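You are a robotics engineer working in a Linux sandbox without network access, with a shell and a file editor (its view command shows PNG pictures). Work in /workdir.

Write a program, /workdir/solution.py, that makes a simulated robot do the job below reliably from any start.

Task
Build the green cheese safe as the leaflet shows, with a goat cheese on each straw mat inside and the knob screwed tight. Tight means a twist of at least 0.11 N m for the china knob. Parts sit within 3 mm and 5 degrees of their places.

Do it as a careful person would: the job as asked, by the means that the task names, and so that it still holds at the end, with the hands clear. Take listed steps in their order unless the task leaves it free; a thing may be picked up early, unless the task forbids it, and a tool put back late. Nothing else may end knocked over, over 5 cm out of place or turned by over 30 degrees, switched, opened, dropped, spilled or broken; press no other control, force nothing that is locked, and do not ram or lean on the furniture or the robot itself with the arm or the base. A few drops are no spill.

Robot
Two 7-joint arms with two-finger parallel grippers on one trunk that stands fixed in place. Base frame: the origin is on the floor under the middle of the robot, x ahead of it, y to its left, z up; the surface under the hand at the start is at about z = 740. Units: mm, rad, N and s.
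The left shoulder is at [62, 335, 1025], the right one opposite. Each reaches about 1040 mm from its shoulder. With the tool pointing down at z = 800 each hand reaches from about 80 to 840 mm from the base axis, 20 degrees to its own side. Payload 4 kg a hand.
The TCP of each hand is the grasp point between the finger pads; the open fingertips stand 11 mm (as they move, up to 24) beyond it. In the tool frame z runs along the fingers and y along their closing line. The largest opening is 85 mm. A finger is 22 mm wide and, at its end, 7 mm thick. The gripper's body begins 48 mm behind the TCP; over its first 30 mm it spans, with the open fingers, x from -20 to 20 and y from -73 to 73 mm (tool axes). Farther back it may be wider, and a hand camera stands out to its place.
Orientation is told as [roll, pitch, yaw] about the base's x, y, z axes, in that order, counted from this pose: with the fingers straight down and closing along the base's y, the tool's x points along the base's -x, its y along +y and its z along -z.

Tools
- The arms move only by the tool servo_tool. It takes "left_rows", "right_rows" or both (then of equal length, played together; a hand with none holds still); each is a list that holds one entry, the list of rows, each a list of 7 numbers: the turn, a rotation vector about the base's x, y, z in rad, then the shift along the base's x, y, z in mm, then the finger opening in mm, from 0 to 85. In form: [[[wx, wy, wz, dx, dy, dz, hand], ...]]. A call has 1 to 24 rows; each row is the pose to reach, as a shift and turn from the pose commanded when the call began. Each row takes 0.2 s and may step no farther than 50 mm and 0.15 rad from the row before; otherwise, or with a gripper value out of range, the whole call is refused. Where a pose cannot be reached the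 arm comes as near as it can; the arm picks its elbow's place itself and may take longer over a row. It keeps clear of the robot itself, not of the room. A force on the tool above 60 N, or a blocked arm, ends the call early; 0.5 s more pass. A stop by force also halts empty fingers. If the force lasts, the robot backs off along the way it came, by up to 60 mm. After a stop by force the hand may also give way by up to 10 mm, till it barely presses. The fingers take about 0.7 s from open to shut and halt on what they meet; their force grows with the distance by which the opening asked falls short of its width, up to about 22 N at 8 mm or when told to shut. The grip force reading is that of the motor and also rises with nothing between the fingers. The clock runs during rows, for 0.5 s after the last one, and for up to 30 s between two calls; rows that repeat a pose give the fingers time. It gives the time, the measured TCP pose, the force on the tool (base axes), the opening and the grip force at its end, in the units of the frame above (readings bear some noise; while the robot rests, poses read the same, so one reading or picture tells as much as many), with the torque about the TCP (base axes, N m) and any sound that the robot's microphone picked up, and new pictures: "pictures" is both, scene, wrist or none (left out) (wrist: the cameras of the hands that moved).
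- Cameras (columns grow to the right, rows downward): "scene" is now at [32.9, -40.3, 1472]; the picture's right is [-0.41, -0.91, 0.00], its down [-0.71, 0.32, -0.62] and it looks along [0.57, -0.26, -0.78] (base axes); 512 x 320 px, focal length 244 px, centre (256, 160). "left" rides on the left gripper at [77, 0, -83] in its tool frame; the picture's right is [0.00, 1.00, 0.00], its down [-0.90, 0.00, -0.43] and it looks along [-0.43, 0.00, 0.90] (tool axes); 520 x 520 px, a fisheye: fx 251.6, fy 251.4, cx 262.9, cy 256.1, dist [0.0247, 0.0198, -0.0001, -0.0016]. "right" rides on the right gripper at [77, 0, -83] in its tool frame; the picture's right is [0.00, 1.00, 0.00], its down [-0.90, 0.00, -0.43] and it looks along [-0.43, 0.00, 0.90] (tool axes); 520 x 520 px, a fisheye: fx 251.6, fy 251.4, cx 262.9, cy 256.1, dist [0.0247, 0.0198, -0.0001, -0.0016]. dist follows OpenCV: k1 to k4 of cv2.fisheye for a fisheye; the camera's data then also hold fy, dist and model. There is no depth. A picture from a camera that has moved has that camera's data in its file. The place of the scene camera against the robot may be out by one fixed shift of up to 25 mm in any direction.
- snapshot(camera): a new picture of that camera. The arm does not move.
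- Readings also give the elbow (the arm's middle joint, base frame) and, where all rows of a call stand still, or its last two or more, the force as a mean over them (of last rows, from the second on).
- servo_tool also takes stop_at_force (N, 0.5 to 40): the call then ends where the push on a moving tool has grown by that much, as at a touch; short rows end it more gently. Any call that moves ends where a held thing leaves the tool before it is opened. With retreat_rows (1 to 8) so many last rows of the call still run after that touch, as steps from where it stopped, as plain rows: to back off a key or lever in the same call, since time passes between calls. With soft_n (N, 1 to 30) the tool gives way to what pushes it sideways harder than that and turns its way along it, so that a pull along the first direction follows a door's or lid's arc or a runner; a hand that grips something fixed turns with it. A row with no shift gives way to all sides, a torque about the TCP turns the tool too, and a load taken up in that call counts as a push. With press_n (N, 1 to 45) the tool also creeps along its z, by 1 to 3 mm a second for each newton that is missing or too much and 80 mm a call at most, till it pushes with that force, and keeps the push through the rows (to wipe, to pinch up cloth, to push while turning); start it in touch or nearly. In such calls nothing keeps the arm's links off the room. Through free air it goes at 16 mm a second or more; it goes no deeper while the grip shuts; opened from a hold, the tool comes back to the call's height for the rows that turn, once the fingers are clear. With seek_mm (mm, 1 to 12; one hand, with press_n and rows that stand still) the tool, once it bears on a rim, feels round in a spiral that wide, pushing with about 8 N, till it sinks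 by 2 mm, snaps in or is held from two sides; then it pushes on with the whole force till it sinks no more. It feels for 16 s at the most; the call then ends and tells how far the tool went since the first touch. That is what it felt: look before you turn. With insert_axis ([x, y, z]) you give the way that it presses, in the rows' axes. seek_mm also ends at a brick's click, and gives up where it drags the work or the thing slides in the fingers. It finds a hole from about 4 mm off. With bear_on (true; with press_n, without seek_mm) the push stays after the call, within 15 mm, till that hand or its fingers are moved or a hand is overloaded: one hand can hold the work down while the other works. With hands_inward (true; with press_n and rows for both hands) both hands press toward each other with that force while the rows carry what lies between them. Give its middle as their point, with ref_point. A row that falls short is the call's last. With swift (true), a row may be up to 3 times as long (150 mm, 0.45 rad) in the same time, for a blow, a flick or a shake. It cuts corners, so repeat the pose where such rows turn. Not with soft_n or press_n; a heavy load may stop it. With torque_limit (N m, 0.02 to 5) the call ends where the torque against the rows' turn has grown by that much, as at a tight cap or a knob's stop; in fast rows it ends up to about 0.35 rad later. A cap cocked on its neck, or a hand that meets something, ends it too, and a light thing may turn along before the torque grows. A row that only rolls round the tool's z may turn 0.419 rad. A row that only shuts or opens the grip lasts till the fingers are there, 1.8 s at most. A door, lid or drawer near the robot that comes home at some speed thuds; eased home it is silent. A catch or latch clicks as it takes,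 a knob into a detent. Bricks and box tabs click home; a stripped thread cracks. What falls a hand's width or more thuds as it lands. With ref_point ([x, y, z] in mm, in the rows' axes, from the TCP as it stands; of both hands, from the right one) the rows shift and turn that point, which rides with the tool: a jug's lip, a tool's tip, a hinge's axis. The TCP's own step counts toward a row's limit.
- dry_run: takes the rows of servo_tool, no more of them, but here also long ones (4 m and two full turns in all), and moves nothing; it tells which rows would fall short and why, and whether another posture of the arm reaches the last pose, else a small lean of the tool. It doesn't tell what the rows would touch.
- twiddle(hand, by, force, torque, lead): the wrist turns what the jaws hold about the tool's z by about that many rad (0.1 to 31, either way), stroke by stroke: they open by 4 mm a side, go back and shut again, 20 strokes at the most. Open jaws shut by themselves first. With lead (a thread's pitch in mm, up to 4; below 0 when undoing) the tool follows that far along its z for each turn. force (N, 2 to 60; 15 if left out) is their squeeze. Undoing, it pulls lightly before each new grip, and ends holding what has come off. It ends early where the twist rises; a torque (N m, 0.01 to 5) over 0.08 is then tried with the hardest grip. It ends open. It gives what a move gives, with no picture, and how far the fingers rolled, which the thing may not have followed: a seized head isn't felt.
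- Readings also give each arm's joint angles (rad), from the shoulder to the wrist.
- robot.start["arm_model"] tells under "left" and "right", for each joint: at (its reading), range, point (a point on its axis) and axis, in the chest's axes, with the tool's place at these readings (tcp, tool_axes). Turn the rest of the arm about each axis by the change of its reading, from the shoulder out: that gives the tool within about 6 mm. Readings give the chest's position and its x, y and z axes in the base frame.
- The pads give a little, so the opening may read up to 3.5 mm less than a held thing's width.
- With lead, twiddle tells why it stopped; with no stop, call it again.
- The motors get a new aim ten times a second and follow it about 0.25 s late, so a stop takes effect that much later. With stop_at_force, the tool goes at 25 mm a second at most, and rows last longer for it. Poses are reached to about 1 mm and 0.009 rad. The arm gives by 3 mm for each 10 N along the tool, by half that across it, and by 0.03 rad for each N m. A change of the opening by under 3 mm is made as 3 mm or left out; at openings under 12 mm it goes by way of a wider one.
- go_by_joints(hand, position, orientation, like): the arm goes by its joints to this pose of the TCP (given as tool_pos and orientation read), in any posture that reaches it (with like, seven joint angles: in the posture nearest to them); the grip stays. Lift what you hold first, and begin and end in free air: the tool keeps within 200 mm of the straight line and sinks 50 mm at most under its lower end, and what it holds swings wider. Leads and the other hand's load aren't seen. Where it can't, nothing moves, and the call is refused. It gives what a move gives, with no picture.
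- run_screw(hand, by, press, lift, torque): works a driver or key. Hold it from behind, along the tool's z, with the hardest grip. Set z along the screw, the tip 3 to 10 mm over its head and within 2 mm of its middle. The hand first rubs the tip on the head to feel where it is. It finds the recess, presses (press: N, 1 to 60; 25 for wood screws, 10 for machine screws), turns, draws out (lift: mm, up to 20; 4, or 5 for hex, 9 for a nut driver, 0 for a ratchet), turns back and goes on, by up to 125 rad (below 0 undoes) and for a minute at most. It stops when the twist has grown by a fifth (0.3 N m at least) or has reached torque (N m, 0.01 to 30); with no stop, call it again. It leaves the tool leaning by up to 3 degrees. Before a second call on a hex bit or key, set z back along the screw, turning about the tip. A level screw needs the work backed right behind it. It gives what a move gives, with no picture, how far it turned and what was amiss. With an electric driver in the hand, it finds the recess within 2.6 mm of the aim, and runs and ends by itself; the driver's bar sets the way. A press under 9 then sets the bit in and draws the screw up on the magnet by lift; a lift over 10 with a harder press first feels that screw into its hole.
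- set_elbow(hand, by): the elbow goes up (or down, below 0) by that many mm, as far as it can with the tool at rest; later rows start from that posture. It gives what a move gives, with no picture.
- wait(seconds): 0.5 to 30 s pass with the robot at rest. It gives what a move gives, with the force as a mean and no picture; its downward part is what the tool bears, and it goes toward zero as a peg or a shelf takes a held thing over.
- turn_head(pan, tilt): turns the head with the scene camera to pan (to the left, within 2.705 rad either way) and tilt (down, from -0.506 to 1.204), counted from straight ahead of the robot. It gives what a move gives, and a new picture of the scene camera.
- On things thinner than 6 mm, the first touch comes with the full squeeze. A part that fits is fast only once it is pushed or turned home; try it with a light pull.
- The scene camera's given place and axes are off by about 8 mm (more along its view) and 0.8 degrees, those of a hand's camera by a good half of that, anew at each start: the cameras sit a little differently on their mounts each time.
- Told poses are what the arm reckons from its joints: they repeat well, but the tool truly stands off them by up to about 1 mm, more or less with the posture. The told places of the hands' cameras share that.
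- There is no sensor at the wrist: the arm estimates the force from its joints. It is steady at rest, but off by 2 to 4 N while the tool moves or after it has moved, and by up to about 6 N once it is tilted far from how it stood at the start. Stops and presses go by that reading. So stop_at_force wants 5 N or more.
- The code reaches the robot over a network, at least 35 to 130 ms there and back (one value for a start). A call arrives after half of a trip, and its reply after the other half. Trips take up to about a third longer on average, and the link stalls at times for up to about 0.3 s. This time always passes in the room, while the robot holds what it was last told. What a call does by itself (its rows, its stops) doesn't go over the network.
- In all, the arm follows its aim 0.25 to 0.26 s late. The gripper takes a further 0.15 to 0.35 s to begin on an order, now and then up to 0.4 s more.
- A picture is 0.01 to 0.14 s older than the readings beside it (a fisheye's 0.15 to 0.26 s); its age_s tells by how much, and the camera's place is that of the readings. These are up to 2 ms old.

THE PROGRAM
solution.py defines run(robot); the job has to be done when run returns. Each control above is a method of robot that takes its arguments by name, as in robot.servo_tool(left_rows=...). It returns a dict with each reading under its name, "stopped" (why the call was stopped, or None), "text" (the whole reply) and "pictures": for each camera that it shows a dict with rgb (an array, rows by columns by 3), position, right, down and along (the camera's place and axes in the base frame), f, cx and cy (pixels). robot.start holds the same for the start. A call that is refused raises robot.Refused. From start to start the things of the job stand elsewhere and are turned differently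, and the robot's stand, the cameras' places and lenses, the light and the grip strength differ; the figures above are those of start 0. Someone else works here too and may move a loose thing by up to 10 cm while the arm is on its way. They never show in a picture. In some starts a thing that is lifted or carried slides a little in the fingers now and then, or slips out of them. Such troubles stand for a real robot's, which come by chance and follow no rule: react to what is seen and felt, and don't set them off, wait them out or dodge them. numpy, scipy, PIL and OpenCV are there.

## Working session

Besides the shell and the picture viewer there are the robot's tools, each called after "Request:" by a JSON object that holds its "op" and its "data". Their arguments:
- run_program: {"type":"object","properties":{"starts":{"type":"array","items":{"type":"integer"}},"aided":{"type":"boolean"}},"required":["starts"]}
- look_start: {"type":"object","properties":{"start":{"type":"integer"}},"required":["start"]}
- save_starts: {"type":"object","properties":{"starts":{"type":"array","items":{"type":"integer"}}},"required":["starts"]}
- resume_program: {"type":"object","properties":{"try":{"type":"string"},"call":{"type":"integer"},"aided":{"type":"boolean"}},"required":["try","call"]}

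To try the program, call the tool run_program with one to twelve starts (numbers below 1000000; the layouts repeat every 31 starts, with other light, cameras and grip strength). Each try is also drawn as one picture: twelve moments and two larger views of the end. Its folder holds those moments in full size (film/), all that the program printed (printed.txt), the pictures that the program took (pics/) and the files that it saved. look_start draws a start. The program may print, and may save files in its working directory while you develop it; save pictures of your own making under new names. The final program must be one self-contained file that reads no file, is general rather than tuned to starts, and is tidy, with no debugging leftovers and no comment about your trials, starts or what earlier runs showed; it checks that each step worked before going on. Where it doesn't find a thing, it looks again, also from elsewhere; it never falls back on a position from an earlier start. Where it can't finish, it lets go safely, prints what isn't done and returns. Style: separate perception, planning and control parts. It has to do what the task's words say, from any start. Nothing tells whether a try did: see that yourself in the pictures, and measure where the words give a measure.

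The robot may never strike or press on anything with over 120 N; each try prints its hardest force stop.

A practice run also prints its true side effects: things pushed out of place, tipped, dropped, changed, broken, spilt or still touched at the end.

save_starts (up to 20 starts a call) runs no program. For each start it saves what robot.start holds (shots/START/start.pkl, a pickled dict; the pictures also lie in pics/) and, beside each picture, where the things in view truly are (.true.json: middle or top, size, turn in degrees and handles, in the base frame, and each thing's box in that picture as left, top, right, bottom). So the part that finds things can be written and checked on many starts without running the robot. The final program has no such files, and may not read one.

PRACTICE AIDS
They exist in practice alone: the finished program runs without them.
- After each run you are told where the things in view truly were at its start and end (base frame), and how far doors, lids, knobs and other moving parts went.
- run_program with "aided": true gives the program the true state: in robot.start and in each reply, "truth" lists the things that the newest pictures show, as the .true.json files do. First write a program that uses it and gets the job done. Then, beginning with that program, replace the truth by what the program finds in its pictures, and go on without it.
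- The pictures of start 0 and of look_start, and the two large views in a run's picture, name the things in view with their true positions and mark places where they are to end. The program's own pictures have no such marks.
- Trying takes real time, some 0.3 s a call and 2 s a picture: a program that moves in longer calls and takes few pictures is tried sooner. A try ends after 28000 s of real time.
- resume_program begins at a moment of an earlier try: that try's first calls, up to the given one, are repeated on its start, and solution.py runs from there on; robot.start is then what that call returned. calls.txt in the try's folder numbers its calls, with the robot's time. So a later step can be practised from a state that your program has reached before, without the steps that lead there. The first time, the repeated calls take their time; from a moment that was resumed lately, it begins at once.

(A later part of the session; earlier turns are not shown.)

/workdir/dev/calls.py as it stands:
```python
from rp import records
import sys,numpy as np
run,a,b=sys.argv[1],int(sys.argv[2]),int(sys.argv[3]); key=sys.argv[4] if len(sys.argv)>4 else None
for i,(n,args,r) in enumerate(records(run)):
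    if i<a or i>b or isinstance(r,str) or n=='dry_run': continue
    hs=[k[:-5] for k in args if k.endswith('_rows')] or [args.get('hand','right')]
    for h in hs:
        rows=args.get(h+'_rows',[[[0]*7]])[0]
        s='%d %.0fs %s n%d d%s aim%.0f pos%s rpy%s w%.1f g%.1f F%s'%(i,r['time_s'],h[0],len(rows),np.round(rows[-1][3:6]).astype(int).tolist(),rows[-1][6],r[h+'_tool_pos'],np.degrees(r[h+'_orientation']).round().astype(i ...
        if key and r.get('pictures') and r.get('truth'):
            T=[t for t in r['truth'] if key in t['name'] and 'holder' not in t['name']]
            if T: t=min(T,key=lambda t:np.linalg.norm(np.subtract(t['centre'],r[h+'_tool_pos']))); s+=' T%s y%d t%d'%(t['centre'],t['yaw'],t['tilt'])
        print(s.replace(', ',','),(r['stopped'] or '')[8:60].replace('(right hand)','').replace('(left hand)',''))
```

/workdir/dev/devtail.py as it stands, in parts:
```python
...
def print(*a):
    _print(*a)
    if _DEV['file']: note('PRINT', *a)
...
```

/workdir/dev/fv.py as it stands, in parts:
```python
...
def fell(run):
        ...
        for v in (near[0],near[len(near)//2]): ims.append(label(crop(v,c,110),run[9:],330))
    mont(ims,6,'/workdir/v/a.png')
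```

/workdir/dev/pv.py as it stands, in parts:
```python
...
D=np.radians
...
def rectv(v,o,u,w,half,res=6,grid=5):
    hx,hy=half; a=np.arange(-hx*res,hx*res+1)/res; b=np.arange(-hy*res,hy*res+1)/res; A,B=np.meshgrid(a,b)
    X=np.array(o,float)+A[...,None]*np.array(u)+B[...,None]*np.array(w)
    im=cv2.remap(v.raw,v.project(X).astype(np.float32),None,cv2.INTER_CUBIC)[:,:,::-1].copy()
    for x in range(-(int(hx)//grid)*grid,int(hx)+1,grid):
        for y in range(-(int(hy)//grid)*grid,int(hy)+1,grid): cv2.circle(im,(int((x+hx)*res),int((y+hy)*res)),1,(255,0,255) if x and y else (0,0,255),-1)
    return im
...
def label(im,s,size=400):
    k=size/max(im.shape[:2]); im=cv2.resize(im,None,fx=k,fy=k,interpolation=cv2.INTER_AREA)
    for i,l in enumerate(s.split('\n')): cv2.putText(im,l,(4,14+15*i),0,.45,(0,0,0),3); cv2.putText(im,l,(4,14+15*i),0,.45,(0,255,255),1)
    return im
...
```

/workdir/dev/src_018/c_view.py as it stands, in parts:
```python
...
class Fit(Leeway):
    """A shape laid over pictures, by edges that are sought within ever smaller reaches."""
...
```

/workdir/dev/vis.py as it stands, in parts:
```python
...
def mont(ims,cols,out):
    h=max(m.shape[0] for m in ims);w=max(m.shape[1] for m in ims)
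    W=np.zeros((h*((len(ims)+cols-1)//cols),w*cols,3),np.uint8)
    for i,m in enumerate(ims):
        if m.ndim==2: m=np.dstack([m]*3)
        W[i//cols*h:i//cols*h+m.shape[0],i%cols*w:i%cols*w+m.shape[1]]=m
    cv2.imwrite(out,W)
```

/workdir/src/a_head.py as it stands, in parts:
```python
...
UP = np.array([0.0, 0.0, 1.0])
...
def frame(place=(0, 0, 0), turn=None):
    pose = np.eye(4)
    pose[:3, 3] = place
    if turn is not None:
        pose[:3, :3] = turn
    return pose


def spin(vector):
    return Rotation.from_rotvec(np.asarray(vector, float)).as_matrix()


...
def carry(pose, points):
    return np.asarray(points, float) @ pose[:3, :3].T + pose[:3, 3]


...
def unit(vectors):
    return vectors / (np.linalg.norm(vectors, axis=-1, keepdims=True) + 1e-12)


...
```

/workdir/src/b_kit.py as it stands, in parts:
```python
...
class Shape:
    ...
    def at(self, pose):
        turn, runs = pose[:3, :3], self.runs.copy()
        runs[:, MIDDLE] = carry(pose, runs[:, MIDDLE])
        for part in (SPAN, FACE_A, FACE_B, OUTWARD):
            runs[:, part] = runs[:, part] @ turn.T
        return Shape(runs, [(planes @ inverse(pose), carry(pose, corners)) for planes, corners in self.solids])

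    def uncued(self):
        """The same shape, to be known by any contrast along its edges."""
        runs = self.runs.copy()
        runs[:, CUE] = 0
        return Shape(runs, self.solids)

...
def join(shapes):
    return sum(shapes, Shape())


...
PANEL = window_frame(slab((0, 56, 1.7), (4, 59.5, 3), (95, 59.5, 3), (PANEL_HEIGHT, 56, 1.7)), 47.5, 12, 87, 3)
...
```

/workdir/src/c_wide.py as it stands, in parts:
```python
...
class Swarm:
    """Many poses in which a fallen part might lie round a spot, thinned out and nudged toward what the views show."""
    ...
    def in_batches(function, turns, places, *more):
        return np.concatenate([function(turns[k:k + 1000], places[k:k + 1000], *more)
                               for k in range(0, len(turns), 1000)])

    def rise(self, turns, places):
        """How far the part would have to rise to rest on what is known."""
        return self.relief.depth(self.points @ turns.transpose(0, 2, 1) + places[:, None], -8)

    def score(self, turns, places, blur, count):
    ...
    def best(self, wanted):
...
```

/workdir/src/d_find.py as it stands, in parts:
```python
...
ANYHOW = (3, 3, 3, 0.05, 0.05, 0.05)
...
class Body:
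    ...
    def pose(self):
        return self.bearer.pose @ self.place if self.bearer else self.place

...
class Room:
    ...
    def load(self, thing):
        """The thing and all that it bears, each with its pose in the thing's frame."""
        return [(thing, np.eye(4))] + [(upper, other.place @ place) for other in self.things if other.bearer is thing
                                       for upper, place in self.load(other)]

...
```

Request:
{"op": "resume_program", "data": {"try": "runs/018_start1409", "call": 145, "aided": true}}

```text
start 1409: the program ran to its end; ended at 393 s after 40 calls; force stops 0; side effects: none; picture: runs/019_start1409/film.png
truly, at the start (base frame, mm): cheese safe floor middle [699.0, -30.0, 754.0], turned -111.0 degrees; grooved post middle [742.0, -207.0, 810.0], turned -77.0 degrees; gauze panel middle [613.0, -209.0, 794.0], turned -4.0 degrees; grooved post middle [754.0, -264.0, 810.0], turned -77.0 degrees; gauze panel middle [611.0, -251.0, 794.0], turned -4.0 degrees; grooved post middle [767.0, -320.0, 810.0], turned 13.0 degrees; gauze panel middle [608.0, -293.0, 794.0], turned -4.0 degrees; grooved post middle [780.0, -377.0, 810.0], turned 13.0 degrees; gauze panel middle [605.0, -335.0, 794.0], turned -4.0 degrees; goat cheese middle [535.0, 65.0, 756.0], turned -119.0 degrees; goat cheese middle [747.0, 242.0, 756.0], turned -46.0 degrees; cheese safe roof middle [582.0, 219.0, 768.0], turned -176.0 degrees; china knob middle [853.0, 303.0, 757.0], turned 99.0 degrees; panel holder middle [609.0, -272.0, 752.0], turned -94.0 degrees; post holder middle [761.0, -292.0, 750.0], turned -77.0 degrees
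truly, at the end (base frame, mm): cheese safe floor middle [574.0, -45.0, 754.0], turned -110.0 degrees; grooved post middle [487.0, -86.0, 818.0], turned -22.0 degrees; gauze panel middle [597.0, 19.0, 818.0], turned -20.0 degrees; grooved post middle [661.0, -4.0, 818.0], turned 160.0 degrees; gauze panel middle [611.0, -251.0, 794.0], turned -4.0 degrees; grooved post middle [533.0, 42.0, 818.0], turned -110.0 degrees; gauze panel middle [608.0, -296.0, 794.0], turned -4.0 degrees; grooved post middle [615.0, -132.0, 818.0], turned 70.0 degrees; gauze panel middle [605.0, -335.0, 794.0], turned -4.0 degrees; goat cheese middle [588.0, -71.0, 784.0], turned -123.0 degrees; goat cheese middle [560.0, -17.0, 784.0], turned -36.0 degrees; cheese safe roof middle [582.0, 219.0, 768.0], turned -176.0 degrees; china knob middle [853.0, 303.0, 757.0], turned 99.0 degrees; panel holder middle [609.0, -272.0, 752.0], turned -94.0 degrees; post holder middle [761.0, -292.0, 750.0], turned -77.0 degrees; cheese safe leaflet middle [933.0, -53.0, 873.0], turned -88.0 degrees
RECOVERED <panel 610,-251,794 err -0.6,0.2,0.5 y0 t0>
time 393.3 calls 185 cpu 12
```

```bash
cd /workdir && grep -v " dry \| update \| sight \| grooves " runs/019_start1409/notes.txt | cut -c1-230
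```

```text
0 0s start 1409 /workdir/runs/019_start1409
145 0s STATE saved
163 332s hunt panel [[621 0.82 589.0 -215.0 768.0] [619 0.82 589.0 -215.0 768.0] [617 0.82 589.0 -215.0 768.0] [599 0.81 589.0 -215.0 768.0]]
163 332s found True None 87.6 <panel 589,-215,768 err 0.1,-0.6,-0.9 y-0 t92>
163 332s survey [] <roof 581,219,768 err -0.6,-0.1,0.5 y0 t0> <floor 573,-45,754 err -0.7,0.1,0.0 y0 t0> <rack 609,-272,752 err 0.0,0.1,0.0 y0 t0> <holder 761,-292,750 err -0.5,0.2,0.0 y-0 t0> <leaflet 935,-54,872 err 2.2,-0.5,-1.
167 341s rescue left 18.2 slope 60.6 lean 45.0 skew 30.0 [-58.6 0.000 100.6] 27.0
170 354s gripped 14.3 31.1
171 358s picked 5.90 29.3 [-1.03 -0.37 83.0]
175 368s held panel [[0.69 60] [0.92 92]] [0.17 0.20 -2.13 -0.004 0.028 0.007]
175 368s adjusted 0.96 [-0.94 -0.24 0.56 -0.002 -0.008 0.001] [[-0.21 -0.53 0.36] [-0.48 -0.22 -0.48]] <panel 612,-250,922 err -0.1,0.7,-0.8 y-0 t1> <rack 609,-271,752 err 0.5,0.8,0.0 y0 t0>
175 368s insert panel [2.32 0.47 127.7] [0.007 -0.024 0.004] [-0.80 0.70 0.20]
178 378s held panel [[0.69 45] [0.81 44]] [-0.31 0.73 3.34 0.001 -0.028 -0.001]
178 378s adjusted 0.93 [0.38 0.16 -1.80 0.002 0.021 0.003] [[-0.099 -0.41 0.016] [-0.23 -0.19 -0.26]] <panel 610,-251,800 err -0.6,0.1,1.0 y-0 t1> <rack 609,-272,752 err -0.4,-0.1,0.0 y1 t0>
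178 378s insert panel [0.17 -0.23 5.54] [-0.010 0.008 0.003] [-1.20 -0.10 0.30]
185 393s survey [] <roof 581,219,768 err -0.5,-0.2,0.5 y0 t0> <floor 573,-45,754 err -0.7,0.2,0.0 y0 t0> <rack 609,-272,752 err 0.1,0.3,0.0 y0 t0> <holder 760,-292,750 err -0.5,0.4,0.0 y-0 t0> <leaflet 935,-53,872 err 2.2,-0.4,-1.
185 393s PRINT RECOVERED <panel 610,-251,794 err -0.6,0.2,0.5 y0 t0>
```

View /workdir/runs/019_start1409/film.png

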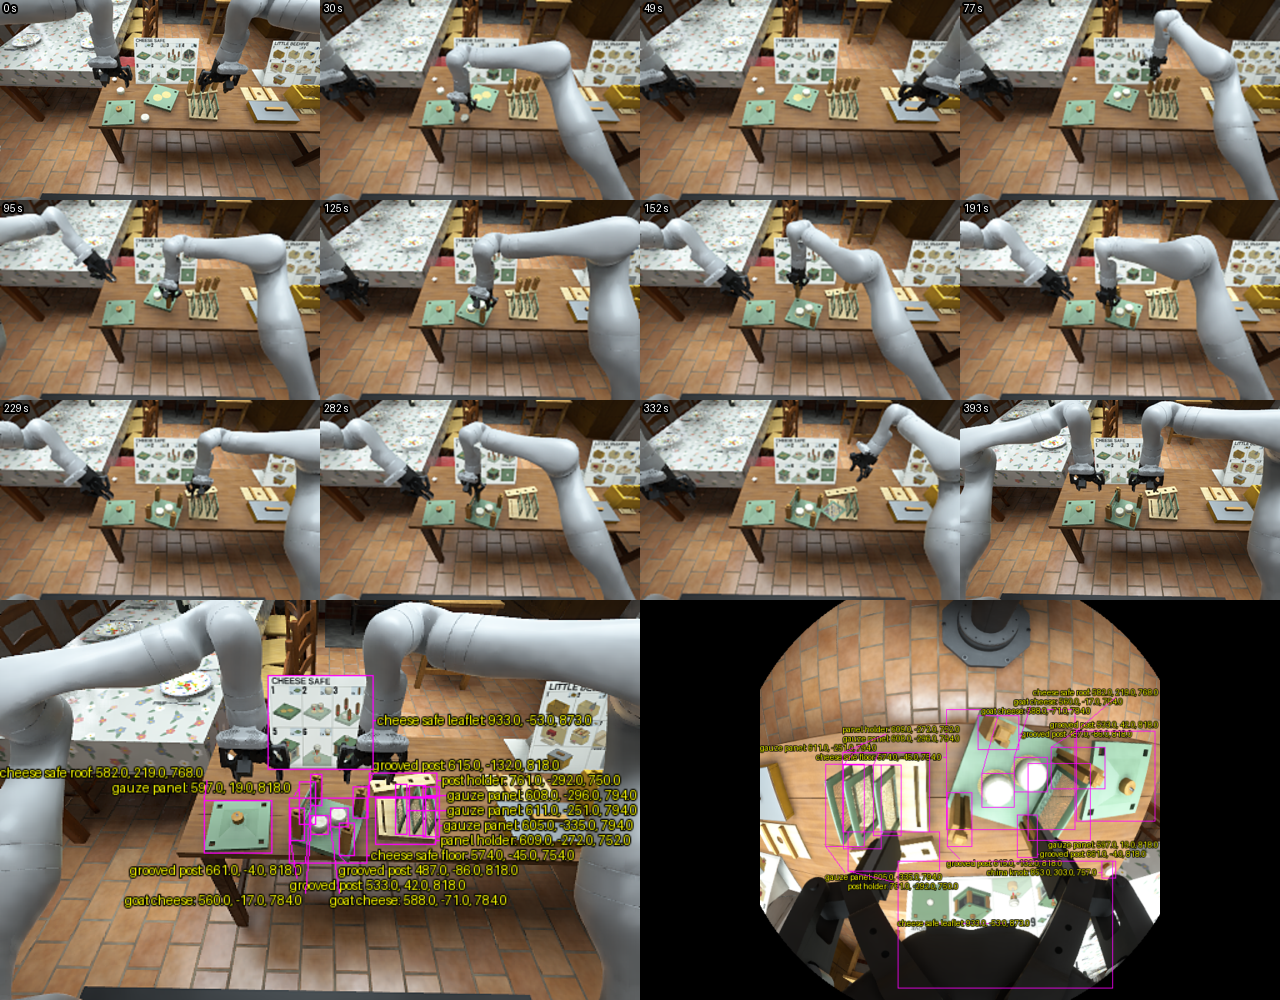

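Request:
{"op": "resume_program", "data": {"try": "runs/017_start1003", "call": 37, "aided": true}}

```text
start 1003: the program ran to its end; ended at 224 s after 49 calls; force stops 0; side effects: none; picture: runs/020_start1003/film.png
truly, at the start (base frame, mm): cheese safe floor middle [521.0, 45.0, 754.0], turned 30.0 degrees; grooved post middle [673.0, -167.0, 810.0], turned -91.0 degrees; gauze panel middle [538.0, -144.0, 794.0], turned -27.0 degrees; grooved post middle [671.0, -225.0, 810.0], turned -91.0 degrees; gauze panel middle [519.0, -182.0, 794.0], turned -27.0 degrees; grooved post middle [670.0, -283.0, 810.0], turned -1.0 degrees; gauze panel middle [500.0, -219.0, 794.0], turned -27.0 degrees; grooved post middle [668.0, -341.0, 810.0], turned -1.0 degrees; gauze panel middle [482.0, -257.0, 794.0], turned -27.0 degrees; goat cheese middle [779.0, 352.0, 756.0], turned 114.0 degrees; goat cheese middle [688.0, 170.0, 756.0], turned -98.0 degrees; cheese safe roof middle [516.0, 299.0, 768.0], turned 16.0 degrees; china knob middle [672.0, 299.0, 757.0], turned -60.0 degrees; hive roof middle [498.0, -635.0, 768.0], turned -90.0 degrees
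truly, at the end (base frame, mm): cheese safe floor middle [521.0, 45.0, 754.0], turned 30.0 degrees; grooved post middle [672.0, -167.0, 810.0], turned -91.0 degrees; gauze panel middle [538.0, -144.0, 794.0], turned -27.0 degrees; grooved post middle [671.0, -226.0, 810.0], turned 179.0 degrees; gauze panel middle [519.0, -182.0, 794.0], turned -27.0 degrees; grooved post middle [670.0, -283.0, 810.0], turned -1.0 degrees; gauze panel middle [500.0, -219.0, 794.0], turned -27.0 degrees; grooved post middle [668.0, -341.0, 810.0], turned -1.0 degrees; gauze panel middle [482.0, -257.0, 794.0], turned -27.0 degrees; goat cheese middle [528.0, 75.0, 784.0], turned 114.0 degrees; goat cheese middle [514.0, 17.0, 784.0], turned -97.0 degrees; cheese safe roof middle [516.0, 299.0, 768.0], turned 16.0 degrees; china knob middle [672.0, 299.0, 757.0], turned -60.0 degrees; panel holder middle [510.0, -201.0, 752.0], turned -117.0 degrees; post holder middle [670.0, -254.0, 750.0], turned -91.0 degrees; cheese safe leaflet middle [839.0, 30.0, 873.0], turned -90.0 degrees
RECOVERED <post 671,-225,810 err 0.4,1.2,0.0 y-90 t180>
time 224.2 calls 86 cpu 18
```

Request:
{"op": "resume_program", "data": {"try": "runs/018_start1809", "call": 118, "aided": true}}

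```text
start 1809: the program ran to its end; ended at 411 s after 77 calls; force stops 0; side effects: none; picture: runs/021_start1809/film.png
truly, at the start (base frame, mm): cheese safe floor middle [521.0, 45.0, 754.0], turned 30.0 degrees; grooved post middle [673.0, -167.0, 810.0], turned -91.0 degrees; gauze panel middle [538.0, -144.0, 794.0], turned -27.0 degrees; grooved post middle [671.0, -225.0, 810.0], turned -91.0 degrees; gauze panel middle [519.0, -182.0, 794.0], turned -27.0 degrees; grooved post middle [670.0, -283.0, 810.0], turned -1.0 degrees; gauze panel middle [500.0, -219.0, 794.0], turned -27.0 degrees; grooved post middle [668.0, -341.0, 810.0], turned -1.0 degrees; gauze panel middle [482.0, -257.0, 794.0], turned -27.0 degrees; goat cheese middle [779.0, 352.0, 756.0], turned 114.0 degrees; goat cheese middle [688.0, 170.0, 756.0], turned -98.0 degrees; cheese safe roof middle [516.0, 299.0, 768.0], turned 16.0 degrees; china knob middle [672.0, 299.0, 757.0], turned -60.0 degrees; panel holder middle [510.0, -201.0, 752.0], turned -117.0 degrees; post holder middle [671.0, -254.0, 750.0], turned -91.0 degrees
truly, at the end (base frame, mm): cheese safe floor middle [521.0, 45.0, 754.0], turned 30.0 degrees; grooved post middle [428.0, 69.0, 818.0], turned -59.0 degrees; gauze panel middle [487.0, 104.0, 818.0], turned 31.0 degrees; grooved post middle [545.0, 138.0, 818.0], turned -150.0 degrees; gauze panel middle [580.0, 80.0, 818.0], turned -60.0 degrees; grooved post middle [497.0, -48.0, 818.0], turned 30.0 degrees; gauze panel middle [520.0, -183.0, 794.0], turned -27.0 degrees; grooved post middle [614.0, 21.0, 818.0], turned 120.0 degrees; gauze panel middle [481.0, -257.0, 794.0], turned -27.0 degrees; goat cheese middle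 [528.0, 75.0, 784.0], turned 115.0 degrees; goat cheese middle [515.0, 15.0, 784.0], turned -97.0 degrees; cheese safe roof middle [516.0, 299.0, 768.0], turned 16.0 degrees; china knob middle [672.0, 299.0, 757.0], turned -60.0 degrees; panel holder middle [510.0, -201.0, 752.0], turned -117.0 degrees; post holder middle [671.0, -254.0, 750.0], turned -92.0 degrees; cheese safe leaflet middle [839.0, 30.0, 873.0], turned -90.0 degrees
Hitch: the panel does not go in
RECOVERED <panel 520,-182,794 err 0.3,0.8,0.5 y0 t180>
time 410.5 calls 195 cpu 18
```

Request:
{"op": "resume_program", "data": {"try": "runs/018_start2005", "call": 62, "aided": true}}

```text
start 2005: the program ran to its end; ended at 231 s after 37 calls; force stops 0; side effects: none; picture: runs/022_start2005/film.png
truly, at the start (base frame, mm): cheese safe floor middle [534.0, -1.0, 754.0], turned 93.0 degrees; grooved post middle [621.0, -155.0, 810.0], turned -83.0 degrees; gauze panel middle [467.0, -168.0, 794.0], turned -13.0 degrees; grooved post middle [628.0, -213.0, 810.0], turned -83.0 degrees; gauze panel middle [457.0, -209.0, 794.0], turned -13.0 degrees; grooved post middle [634.0, -271.0, 810.0], turned 7.0 degrees; gauze panel middle [448.0, -250.0, 794.0], turned -13.0 degrees; grooved post middle [641.0, -328.0, 810.0], turned 7.0 degrees; gauze panel middle [438.0, -291.0, 794.0], turned -13.0 degrees; goat cheese middle [392.0, 46.0, 756.0], turned 29.0 degrees; goat cheese middle [624.0, 293.0, 756.0], turned -119.0 degrees; cheese safe roof middle [444.0, 254.0, 768.0], turned 87.0 degrees; china knob middle [588.0, 369.0, 757.0], turned 6.0 degrees; panel holder middle [453.0, -229.0, 752.0], turned -103.0 degrees; post holder middle [631.0, -242.0, 750.0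], turned -83.0 degrees; cheese safe leaflet middle [789.0, -23.0, 873.0], turned -90.0 degrees
truly, at the end (base frame, mm): cheese safe floor middle [534.0, -1.0, 754.0], turned 93.0 degrees; grooved post middle [640.0, -328.0, 810.0], turned 97.0 degrees; gauze panel middle [467.0, -168.0, 794.0], turned -13.0 degrees; grooved post middle [599.0, 70.0, 818.0], turned -178.0 degrees; gauze panel middle [457.0, -209.0, 794.0], turned -13.0 degrees; grooved post middle [634.0, -271.0, 810.0], turned 7.0 degrees; gauze panel middle [448.0, -250.0, 794.0], turned -13.0 degrees; grooved post middle [605.0, -66.0, 818.0], turned 93.0 degrees; gauze panel middle [438.0, -291.0, 794.0], turned -13.0 degrees; goat cheese middle [514.0, 21.0, 784.0], turned 34.0 degrees; goat cheese middle [557.0, -23.0, 784.0], turned -116.0 degrees; cheese safe roof middle [444.0, 254.0, 768.0], turned 87.0 degrees; china knob middle [588.0, 369.0, 757.0], turned 6.0 degrees; panel holder middle [453.0, -229.0, 752.0], turned -103.0 degrees; post holder middle [631.0, -242.0, 750.0], turned -83.0 degrees; cheese safe leaflet middle [789.0, -23.0, 873.0], turned -90.0 degrees
RECOVERED <post 641,-327,810 err 0.6,0.8,0.0 y-0 t0>
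time 230.8 calls 99 cpu 11
```

Request:
{"op": "resume_program", "data": {"try": "runs/018_start2211", "call": 173, "aided": true}}

```text
start 2211: the program ran to its end; ended at 436 s after 28 calls; force stops 0; side effects: none; picture: runs/023_start2211/film.png
truly, at the start (base frame, mm): cheese safe floor middle [653.0, -1.0, 754.0], turned -13.0 degrees; grooved post middle [735.0, -186.0, 810.0], turned -94.0 degrees; gauze panel middle [597.0, -205.0, 794.0], turned -2.0 degrees; grooved post middle [730.0, -244.0, 810.0], turned -94.0 degrees; gauze panel middle [595.0, -247.0, 794.0], turned -2.0 degrees; grooved post middle [726.0, -302.0, 810.0], turned -4.0 degrees; gauze panel middle [594.0, -289.0, 794.0], turned -2.0 degrees; grooved post middle [722.0, -360.0, 810.0], turned -4.0 degrees; gauze panel middle [592.0, -331.0, 794.0], turned -2.0 degrees; goat cheese middle [736.0, 168.0, 756.0], turned 105.0 degrees; goat cheese middle [710.0, 321.0, 756.0], turned -153.0 degrees; cheese safe roof middle [548.0, 262.0, 768.0], turned -107.0 degrees; china knob middle [660.0, 409.0, 757.0], turned 154.0 degrees; panel holder middle [595.0, -268.0, 752.0], turned -92.0 degrees; post holder middle [728.0, -273.0, 750.0], turned -94.0 degrees
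truly, at the end (base frame, mm): cheese safe floor middle [531.0, 25.0, 754.0], turned -16.0 degrees; grooved post middle [484.0, 109.0, 818.0], turned -104.0 degrees; gauze panel middle [550.0, 90.0, 817.0], turned -16.0 degrees; grooved post middle [615.0, 71.0, 818.0], turned 164.0 degrees; gauze panel middle [596.0, 4.0, 817.0], turned -106.0 degrees; grooved post middle [577.0, -60.0, 818.0], turned 74.0 degrees; gauze panel middle [511.0, -41.0, 817.0], turned -16.0 degrees; grooved post middle [446.0, -22.0, 818.0], turned -16.0 degrees; gauze panel middle [466.0, 43.0, 817.0], turned 74.0 degrees; goat cheese middle [505.0, 9.0, 784.0], turned 105.0 degrees; goat cheese middle [560.0, 37.0, 784.0], turned -155.0 degrees; cheese safe roof middle [527.0, 266.0, 768.0], turned -90.0 degrees; china knob middle [660.0, 409.0, 757.0], turned 154.0 degrees; panel holder middle [595.0, -268.0, 752.0], turned -92.0 degrees; post holder middle [728.0, -273.0, 750.0], turned -94.0 degrees; cheese safe leaflet middle [884.0, 0.0, 873.0], turned -90.0 degrees
RECOVERED <roof 528,265,768 err 0.8,-1.4,0.5 y0 t0>
time 436.3 calls 201 cpu 11
```

```bash
cd /workdir; for d in runs/02[0-3]_*; do echo $d; grep -v " dry .* ok\| update \| sight \| survey \| start \|STATE\| held \|adjusted" $d/notes.txt | cut -c1-170 | head -40; done
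cd dev; cat > t33.py <<'EOF'
from fv import *
R,th,over,near,T=fell('018_start1308'); p=pickle.load(open('/workdir/runs/018_start1308/pose.pk','rb'))
p=frame(T['centre'],spin(D(T['yaw'])*UP))@frame(-PANEL.middle); known=join(o.shape.at(o.pose) for o in R.things if o.known)
f=max([Fit(near,PANEL.uncued(),p@frame(PANEL.middle,spin((a,0,0)))@frame(-PANEL.middle),ANYHOW,known,(4,3,2,2),frame(T['centre'])) for a in (-.1,.1)],key=lambda f:f.merit); print(f.quality,f.merit)
pickle.dump(f.pose,open('/workdir/runs/018_start1308/pose.pk','wb'))
S=Swarm('panel',near,th.last_seen,(50,110),known,R.random); c=f.pose@frame(PANEL.middle)
print(S.rise(c[None,:3,:3],c[None,:3,3]))
for b,n in((5,50),(5,70),(3,110),(1.5,200)):
    s=S.in_batches(S.score,S.turns[:20000],S.places[:20000],b,n); print(b,S.score(c[None,:3,:3],c[None,:3,3],b,n),np.sort(s)[::-1][[0,10,100,400]])
B=S.best(24); print([(carry(b,PANEL.middle).round().tolist(),round(float(S.score((b@frame(PANEL.middle))[None,:3,:3],carry(b,PANEL.middle)[None],1.5,200)[0]))) for b in B[::3]])
mont([label(np.repeat(np.clip(np.linalg.norm(m.edges,axis=2)*255,0,255).astype(np.uint8)[::-1,::-1,None],3,2)[180:780,180:780].copy(),'',500) for m in S.maps],3,'/workdir/v/a.png')
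EOF
python3 t33.py
```

```text
runs/020_start1003
40 114s grooves 0.000 10.8 <post 668,-341,810 err -0.4,0.3,0.0 y-1 t0>
40 114s grooves 0.000 10.00 <post 669,-283,810 err -0.6,0.2,0.0 y-1 t0>
40 114s grooves 0.000 12.4 <post 673,-167,810 err -0.2,0.2,0.0 y-1 t0>
53 134s hunt post [[307 0.79 658.0 100.0 762.0] [306 0.77 658.0 100.0 762.0] [305 0.77 658.0 100.0 762.0] [304 0.77 658.0 100.0 762.0]]
64 160s hunt post [[231 0.87 658.0 100.0 762.0] [106 0.42 676.0 225.0 736.0] [103 0.34 677.0 218.0 729.0] [103 0.37 676.0 226.0 736.0]]
64 160s found True None 78.1 <post 658,100,762 err 0.7,2.2,-0.7 y90 t102>
66 171s rescue right 10.6 slope 23.1 lean 55.0 skew 0.000 [-0.000 -11.6 90.1] 35.0
69 181s gripped 26.0 36.7
70 183s picked 26.0 36.3 [-0.14 0.078 25.2]
75 195s insert post [-0.74 -0.27 39.2] [0.005 -0.004 -0.004] [-0.60 0.30 1.70]
78 202s insert post [0.53 -0.68 -1.70] [-0.001 0.007 0.002] [-2.20 -0.20 6.90]
86 224s grooves 0.000 13.3 <post 668,-341,810 err 0.5,0.2,0.0 y-0 t0>
86 224s grooves 0.000 13.1 <post 670,-283,810 err -0.1,0.2,0.0 y-0 t0>
86 224s grooves 3.14 15.0 <post 671,-225,810 err 0.4,1.2,0.0 y90 t180>
86 224s grooves 0.000 18.1 <post 673,-167,810 err 0.9,0.1,0.0 y-0 t0>
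86 224s PRINT RECOVERED <post 671,-225,810 err 0.4,1.2,0.0 y-90 t180>
runs/021_start1809
135 280s hunt panel [[717 0.84 629.0 -68.0 799.0] [715 0.84 630.0 -68.0 799.0] [715 0.83 629.0 -68.0 799.0] [714 0.84 629.0 -68.0 799.0]]
135 280s found True None 89.9 <panel 629,-68,799 err -0.5,-0.1,-0.9 y46 t90>
137 293s dry right 12 right hand would fall short: row 10, 11, 12 (row 10: joint 6 at its end (1 is at the shoulder); short by 22.0 mm and 0.262 rad; no clear posture rea
138 293s dry right 12 right hand would fall short: row 10, 11, 12 (row 10: joint 6 at its end (1 is at the shoulder); short by 8.0 mm and 0.157 rad; another posture of th
139 293s dry right 12 right hand would fall short: row 10, 11, 12 (row 10: joint 5, 6 at its end (1 is at the shoulder); short by 10.0 mm and 0.122 rad; another posture o
140 293s dry right 12 right hand would fall short: row 10, 11, 12 (row 10: joint 6 at its end (1 is at the shoulder); short by 12.0 mm and 0.157 rad; another posture of t
141 293s rescue right 8.69 slope 35.1 lean 55.0 skew 0.000 [-52.0 0.000 91.6] 15.0
144 304s gripped 5.90 39.2
145 305s picked 5.90 39.3 [-0.023 0.57 25.5]
150 316s insert panel [-1.08 -0.47 125.2] [0.001 -0.001 0.001] [2.80 1.80 1.10]
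153 326s insert panel [-0.30 -0.54 15.7] [-0.007 0.012 -0.004] [1.60 0.60 2.50]
153 326s CAUGHT panel 1
155 328s insert panel [-0.79 -0.33 18.7] [-0.006 -0.003 0.003] [1.60 0.000 1.20]
155 328s CAUGHT panel 2
157 331s insert panel [-0.56 -0.27 31.3] [-0.007 -0.006 0.005] [1.20 0.20 1.20]
160 337s insert panel [0.91 -0.24 18.2] [0.006 0.017 -0.005] [1.40 1.50 1.50]
160 337s CAUGHT panel 3
162 340s insert panel [1.13 -0.53 15.5] [0.001 0.009 -0.008] [1.70 -0.50 1.70]
162 340s CAUGHT panel 4
164 342s insert panel [0.47 0.58 31.8] [-0.002 -0.005 0.003] [0.50 1.20 0.80]
167 348s insert panel [0.91 -0.47 17.5] [0.010 -0.003 0.001] [0.90 0.30 1.90]
167 348s CAUGHT panel 5
169 351s insert panel [0.25 -0.85 16.1] [0.006 0.008 -0.000] [0.20 0.80 0.60]
169 351s CAUGHT panel 6
171 353s insert panel [0.12 -0.71 30.9] [0.004 -0.004 0.000] [1.40 0.60 1.80]
174 360s insert panel [-1.11 0.15 18.1] [0.007 0.011 -0.001] [1.30 0.10 1.90]
174 360s CAUGHT panel 7
176 362s insert panel [-0.76 -0.85 16.5] [-0.007 0.007 -0.000] [1.70 1.30 1.60]
176 362s CAUGHT panel 8
177 364s PRINT Hitch: the panel does not go in
186 387s insert panel [-0.53 -0.85 127.6] [0.005 0.016 0.003] [1.40 0.10 2.40]
189 397s insert panel [-1.28 -0.80 4.29] [0.000 0.017 -0.000] [1.10 0.50 2.80]
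195 410s PRINT RECOVERED <panel 520,-182,794 err 0.3,0.8,0.5 y0 t180>
runs/022_start2005
65 151s grooves 0.000 11.8 <post 634,-270,810 err -0.3,1.4,0.0 y-0 t0>
78 171s hunt post [[322 0.87 398.0 -8.00 752.0] [320 0.88 398.0 -8.00 752.0] [319 0.88 398.0 -8.00 752.0] [319 0.88 398.0 -8.00 752.0]]
78 171s found True None 89.6 <post 398,-8,752 err 1.0,-0.0,-1.1 y-39 t90>
80 182s rescue right 8.69 slope 34.6 lean 55.0 skew 0.000 [-16.9 0.000 93.9] 35.0
83 191s gripped 26.0 25.9
84 193s picked 26.0 25.8 [-0.44 0.45 25.1]
89 205s insert post [-0.33 0.55 35.7] [-0.007 0.000 0.004] [2.00 -1.40 0.000]
92 212s insert post [-0.27 -0.17 0.66] [0.005 -0.002 -0.000] [1.80 -0.40 2.50]
99 231s grooves 0.000 16.3 <post 634,-270,810 err -0.1,1.5,0.0 y-0 t0>
99 231s grooves 0.000 14.9 <post 641,-327,810 err 0.6,0.8,0.0 y-0 t0>
99 231s PRINT RECOVERED <post 641,-327,810 err 0.6,0.8,0.0 y-0 t0>
runs/023_start2211
189 404s hunt roof [[890 0.92 520.0 210.0 782.0] [890 0.92 520.0 210.0 782.0] [889 0.92 520.0 210.0 782.0] [889 0.92 520.0 210.0 782.0]]
189 404s found True None 9.45 <roof 520,210,782 err 1.7,-1.3,-0.8 y-0 t9>
190 404s rescue left 0.61 slope 9.45 lean 0.000 skew 0.000 [0.000 0.000 54.5] 43.0
193 420s gripped 33.1 29.4
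194 422s picked 33.1 30.3 [-0.49 -0.69 25.1]
201 436s PRINT RECOVERED <roof 528,265,768 err 0.8,-1.4,0.5 y0 t0>
0.7902087061600316 485.4632502776159
[0.47]
5 [63.84] [67.58 41.27 29.88 23.09]
5 [88.25] [95.32 54.02 39.66 29.6 ]
3 [100.7] [99.44 54.88 38.99 29.01]
1.5 [112.13] [90.09 51.07 36.48 28.01]
[([645.0, 115.0, 778.0], 144), ([639.0, 122.0, 781.0], 142), ([645.0, 106.0, 776.0], 140), ([640.0, 95.0, 786.0], 136), ([661.0, 156.0, 773.0], 130), ([638.0, 72.0, 792.0], 127), ([637.0, 122.0, 782.0], 126), ([646.0, 122.0, 768.0], 122)]
```

View /workdir/v/a.png

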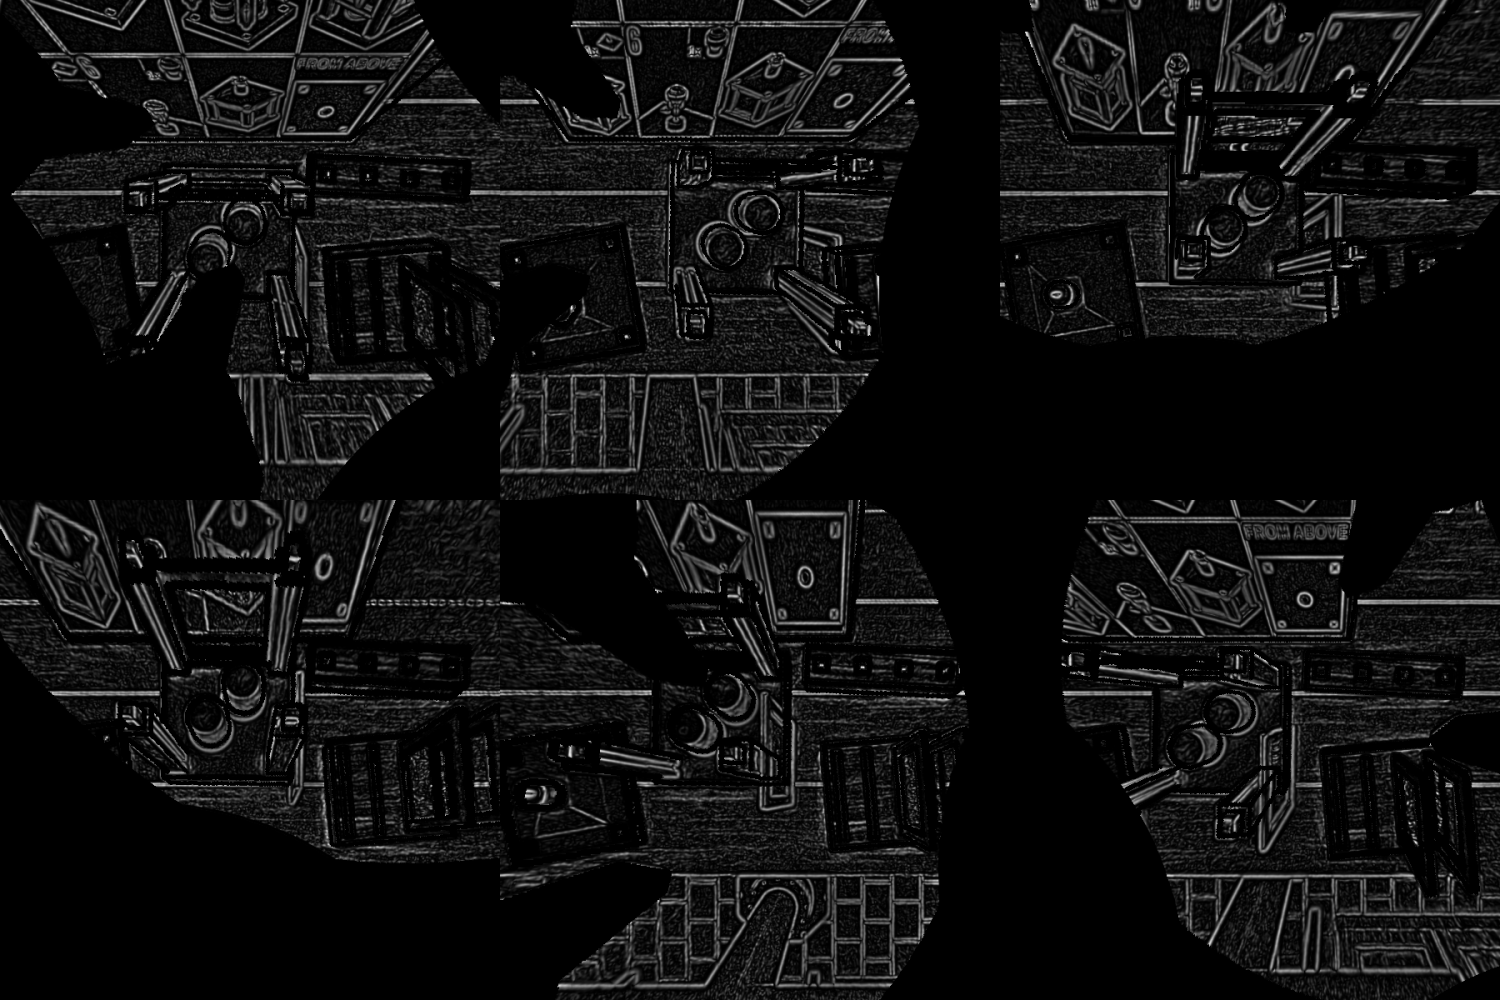

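```bash
cd /workdir/dev && python3 calls.py 021_start1809 31 58 gauze | cut -c1-190; cat > t34.py <<'EOF'
from fv import *
ims=[]
for run in ('018_start2005','017_start1104','017_start1003'):
    R,th,over,near,T=fell(run); p=pickle.load(open(f'/workdir/runs/{run}/pose.pk','rb')); c=carry(p,(0,0,50)); z=p[:3,2]; w=unit(np.cross(z,UP))
    for v in sorted(near,key=lambda v:abs((v.pose[:3,3]-c)@z))[:2]: ims.append(rectv(v,c+4*UP,z,w,(75,22),6,50))
cv2.imwrite('/workdir/v/a.png',np.vstack([np.hstack(ims[k:k+2]) for k in (0,2,4)]))
EOF
python3 t34.py
```

```text
31 315s l n11 d[74,-359,-47] aim14 pos[493.7,81.4,993.0] rpy[-28,-1,-6] w14.0 g0.1 F[0.3,-2.0,-1.1] 
32 316s r n2 d[0,0,0] aim0 pos[473.8,-158.5,963.7] rpy[0,-55,-27] w5.9 g39.5 F[2.8,1.8,1.1] T[519.0,-182.0,920.0] y-27 t180 
32 316s l n2 d[0,0,0] aim14 pos[493.5,81.5,993.0] rpy[-28,-1,-5] w14.0 g0.1 F[0.2,-2.0,-1.2] T[487.0,104.0,818.0] y31 t0 
33 321s r n22 d[1,0,-102] aim0 pos[475.3,-158.7,861.6] rpy[0,-55,-27] w5.9 g39.1 F[1.0,0.0,2.2] 
34 325s r n17 d[0,0,-20] aim0 pos[475.2,-157.8,842.0] rpy[0,-55,-27] w5.9 g39.4 F[1.5,0.5,2.6] 
35 326s r n2 d[0,0,0] aim0 pos[475.2,-157.8,842.2] rpy[0,-55,-27] w5.9 g39.8 F[1.6,0.6,2.5] T[519.0,-181.0,798.0] y-27 t180 
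35 326s l n2 d[0,0,0] aim14 pos[493.6,81.4,993.0] rpy[-28,-1,-5] w14.0 g0.0 F[0.3,-2.1,-1.1] T[487.0,104.0,818.0] y31 t0 
36 328s r n2 d[0,0,15] aim0 pos[475.0,-158.4,858.1] rpy[0,-55,-27] w5.9 g38.9 F[2.4,0.0,1.6] 
37 328s r n2 d[0,0,0] aim0 pos[474.9,-158.5,857.6] rpy[0,-55,-27] w5.9 g38.7 F[1.6,0.0,1.2] T[519.0,-182.0,813.0] y-27 t180 
37 328s l n2 d[0,0,0] aim14 pos[493.6,81.4,993.0] rpy[-28,-1,-5] w14.0 g0.0 F[0.3,-2.1,-1.1] T[487.0,104.0,818.0] y31 t0 
38 330s r n2 d[0,0,12] aim0 pos[474.9,-158.4,869.9] rpy[0,-55,-27] w5.9 g39.7 F[1.2,0.2,1.2] 
39 331s r n2 d[0,0,0] aim0 pos[474.8,-158.4,869.6] rpy[0,-55,-27] w5.9 g39.5 F[1.2,0.2,1.2] T[519.0,-182.0,825.0] y-27 t180 
39 331s l n2 d[0,0,0] aim14 pos[493.6,81.4,993.0] rpy[-28,-1,-5] w14.0 g0.0 F[0.0,-1.9,-1.3] T[487.0,104.0,818.0] y31 t0 
40 332s r n3 d[1,0,-8] aim0 pos[476.2,-159.0,862.3] rpy[0,-54,-27] w5.9 g39.4 F[0.4,0.4,2.7] 
41 336s r n17 d[0,0,-20] aim0 pos[476.6,-159.1,842.2] rpy[1,-55,-27] w5.9 g39.3 F[1.4,1.5,1.5] 
42 337s r n2 d[0,0,0] aim0 pos[476.6,-159.1,842.2] rpy[1,-55,-27] w5.9 g39.0 F[1.4,1.5,1.5] T[521.0,-182.0,798.0] y-27 t180 
42 337s l n2 d[0,0,0] aim14 pos[493.6,81.4,993.0] rpy[-28,-1,-5] w14.0 g0.0 F[0.3,-2.1,-1.3] T[487.0,104.0,818.0] y31 t0 
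43 339s r n2 d[0,0,13] aim0 pos[476.6,-159.5,854.2] rpy[1,-55,-27] w5.9 g39.5 F[1.6,-0.5,1.7] 
44 340s r n2 d[0,0,0] aim0 pos[476.6,-159.4,854.0] rpy[1,-55,-27] w5.9 g38.5 F[1.7,-0.5,1.7] T[521.0,-182.0,810.0] y-27 t180 
44 340s l n2 d[0,0,0] aim14 pos[493.6,81.4,993.0] rpy[-28,-1,-5] w14.0 g0.0 F[0.2,-1.9,-1.3] T[487.0,104.0,818.0] y31 t0 
45 341s r n2 d[0,0,16] aim0 pos[476.5,-158.9,870.3] rpy[1,-55,-27] w5.9 g39.0 F[0.6,1.2,0.8] 
46 342s r n2 d[0,0,0] aim0 pos[476.4,-158.9,869.9] rpy[1,-55,-27] w5.9 g39.0 F[0.5,1.2,0.8] T[521.0,-182.0,826.0] y-27 t180 
46 342s l n2 d[0,0,0] aim14 pos[493.6,81.4,993.0] rpy[-28,-1,-5] w14.0 g0.1 F[0.2,-1.9,-1.3] T[487.0,104.0,818.0] y31 t0 
47 344s r n3 d[0,0,-9] aim0 pos[476.3,-158.3,861.7] rpy[1,-55,-28] w5.9 g38.5 F[2.0,0.3,3.1] 
48 348s r n17 d[0,-1,-20] aim0 pos[476.0,-160.1,842.5] rpy[0,-54,-27] w5.9 g39.8 F[1.0,0.4,1.9] 
49 348s r n2 d[0,0,0] aim0 pos[476.0,-160.0,842.5] rpy[0,-54,-27] w5.9 g38.8 F[0.9,0.3,1.9] T[520.0,-183.0,797.0] y-27 t179 
49 348s l n2 d[0,0,0] aim14 pos[493.6,81.4,993.0] rpy[-28,-1,-5] w14.0 g0.0 F[0.3,-2.0,-1.2] T[487.0,104.0,818.0] y31 t0 
50 350s r n2 d[0,0,13] aim0 pos[476.1,-160.1,855.2] rpy[0,-54,-27] w5.9 g39.2 F[0.2,0.8,0.6] 
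51 351s r n2 d[0,0,0] aim0 pos[476.1,-160.1,855.1] rpy[0,-54,-27] w5.9 g39.0 F[0.2,0.8,0.6] T[520.0,-183.0,810.0] y-27 t179 
51 351s l n2 d[0,0,0] aim14 pos[493.6,81.4,993.0] rpy[-28,-1,-5] w14.0 g0.2 F[0.3,-2.0,-1.3] T[487.0,104.0,818.0] y31 t0 
52 352s r n2 d[0,0,15] aim0 pos[475.7,-160.1,870.2] rpy[0,-54,-27] w5.9 g38.8 F[1.4,0.5,1.7] 
53 353s r n2 d[0,0,0] aim0 pos[475.8,-160.1,870.0] rpy[0,-54,-27] w5.9 g39.5 F[1.4,0.6,1.8] T[520.0,-183.0,825.0] y-27 t179 
53 353s l n2 d[0,0,0] aim14 pos[493.6,81.4,993.0] rpy[-28,-1,-5] w14.0 g0.0 F[0.3,-1.9,-1.1] T[487.0,104.0,818.0] y31 t0 
54 355s r n3 d[1,1,-8] aim0 pos[477.0,-158.9,862.4] rpy[0,-54,-27] w5.9 g39.2 F[1.4,0.6,2.9] 
55 359s r n17 d[-1,0,-20] aim0 pos[475.5,-159.1,843.3] rpy[0,-54,-27] w5.9 g39.2 F[0.5,0.1,2.6] 
56 360s r n2 d[0,0,0] aim0 pos[475.7,-159.2,842.8] rpy[-1,-54,-26] w5.9 g39.1 F[1.3,0.1,1.9] T[519.0,-182.0,798.0] y-27 t179 
56 360s l n2 d[0,0,0] aim14 pos[493.6,81.4,993.0] rpy[-28,-1,-5] w14.0 g0.0 F[0.1,-1.9,-1.3] T[487.0,104.0,818.0] y31 t0 
57 361s r n2 d[0,0,13] aim0 pos[475.8,-158.9,855.8] rpy[-1,-54,-26] w5.9 g38.7 F[1.7,1.3,2.0] 
58 362s r n2 d[0,0,0] aim0 pos[475.7,-158.8,855.7] rpy[-1,-54,-26] w5.9 g38.9 F[1.7,1.3,1.6] T[519.0,-182.0,811.0] y-27 t179 
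58 362s l n2 d[0,0,0] aim14 pos[493.6,81.4,993.0] rpy[-28,-1,-5] w14.0 g0.0 F[0.2,-2.2,-1.2] T[487.0,104.0,818.0] y31 t0 
```

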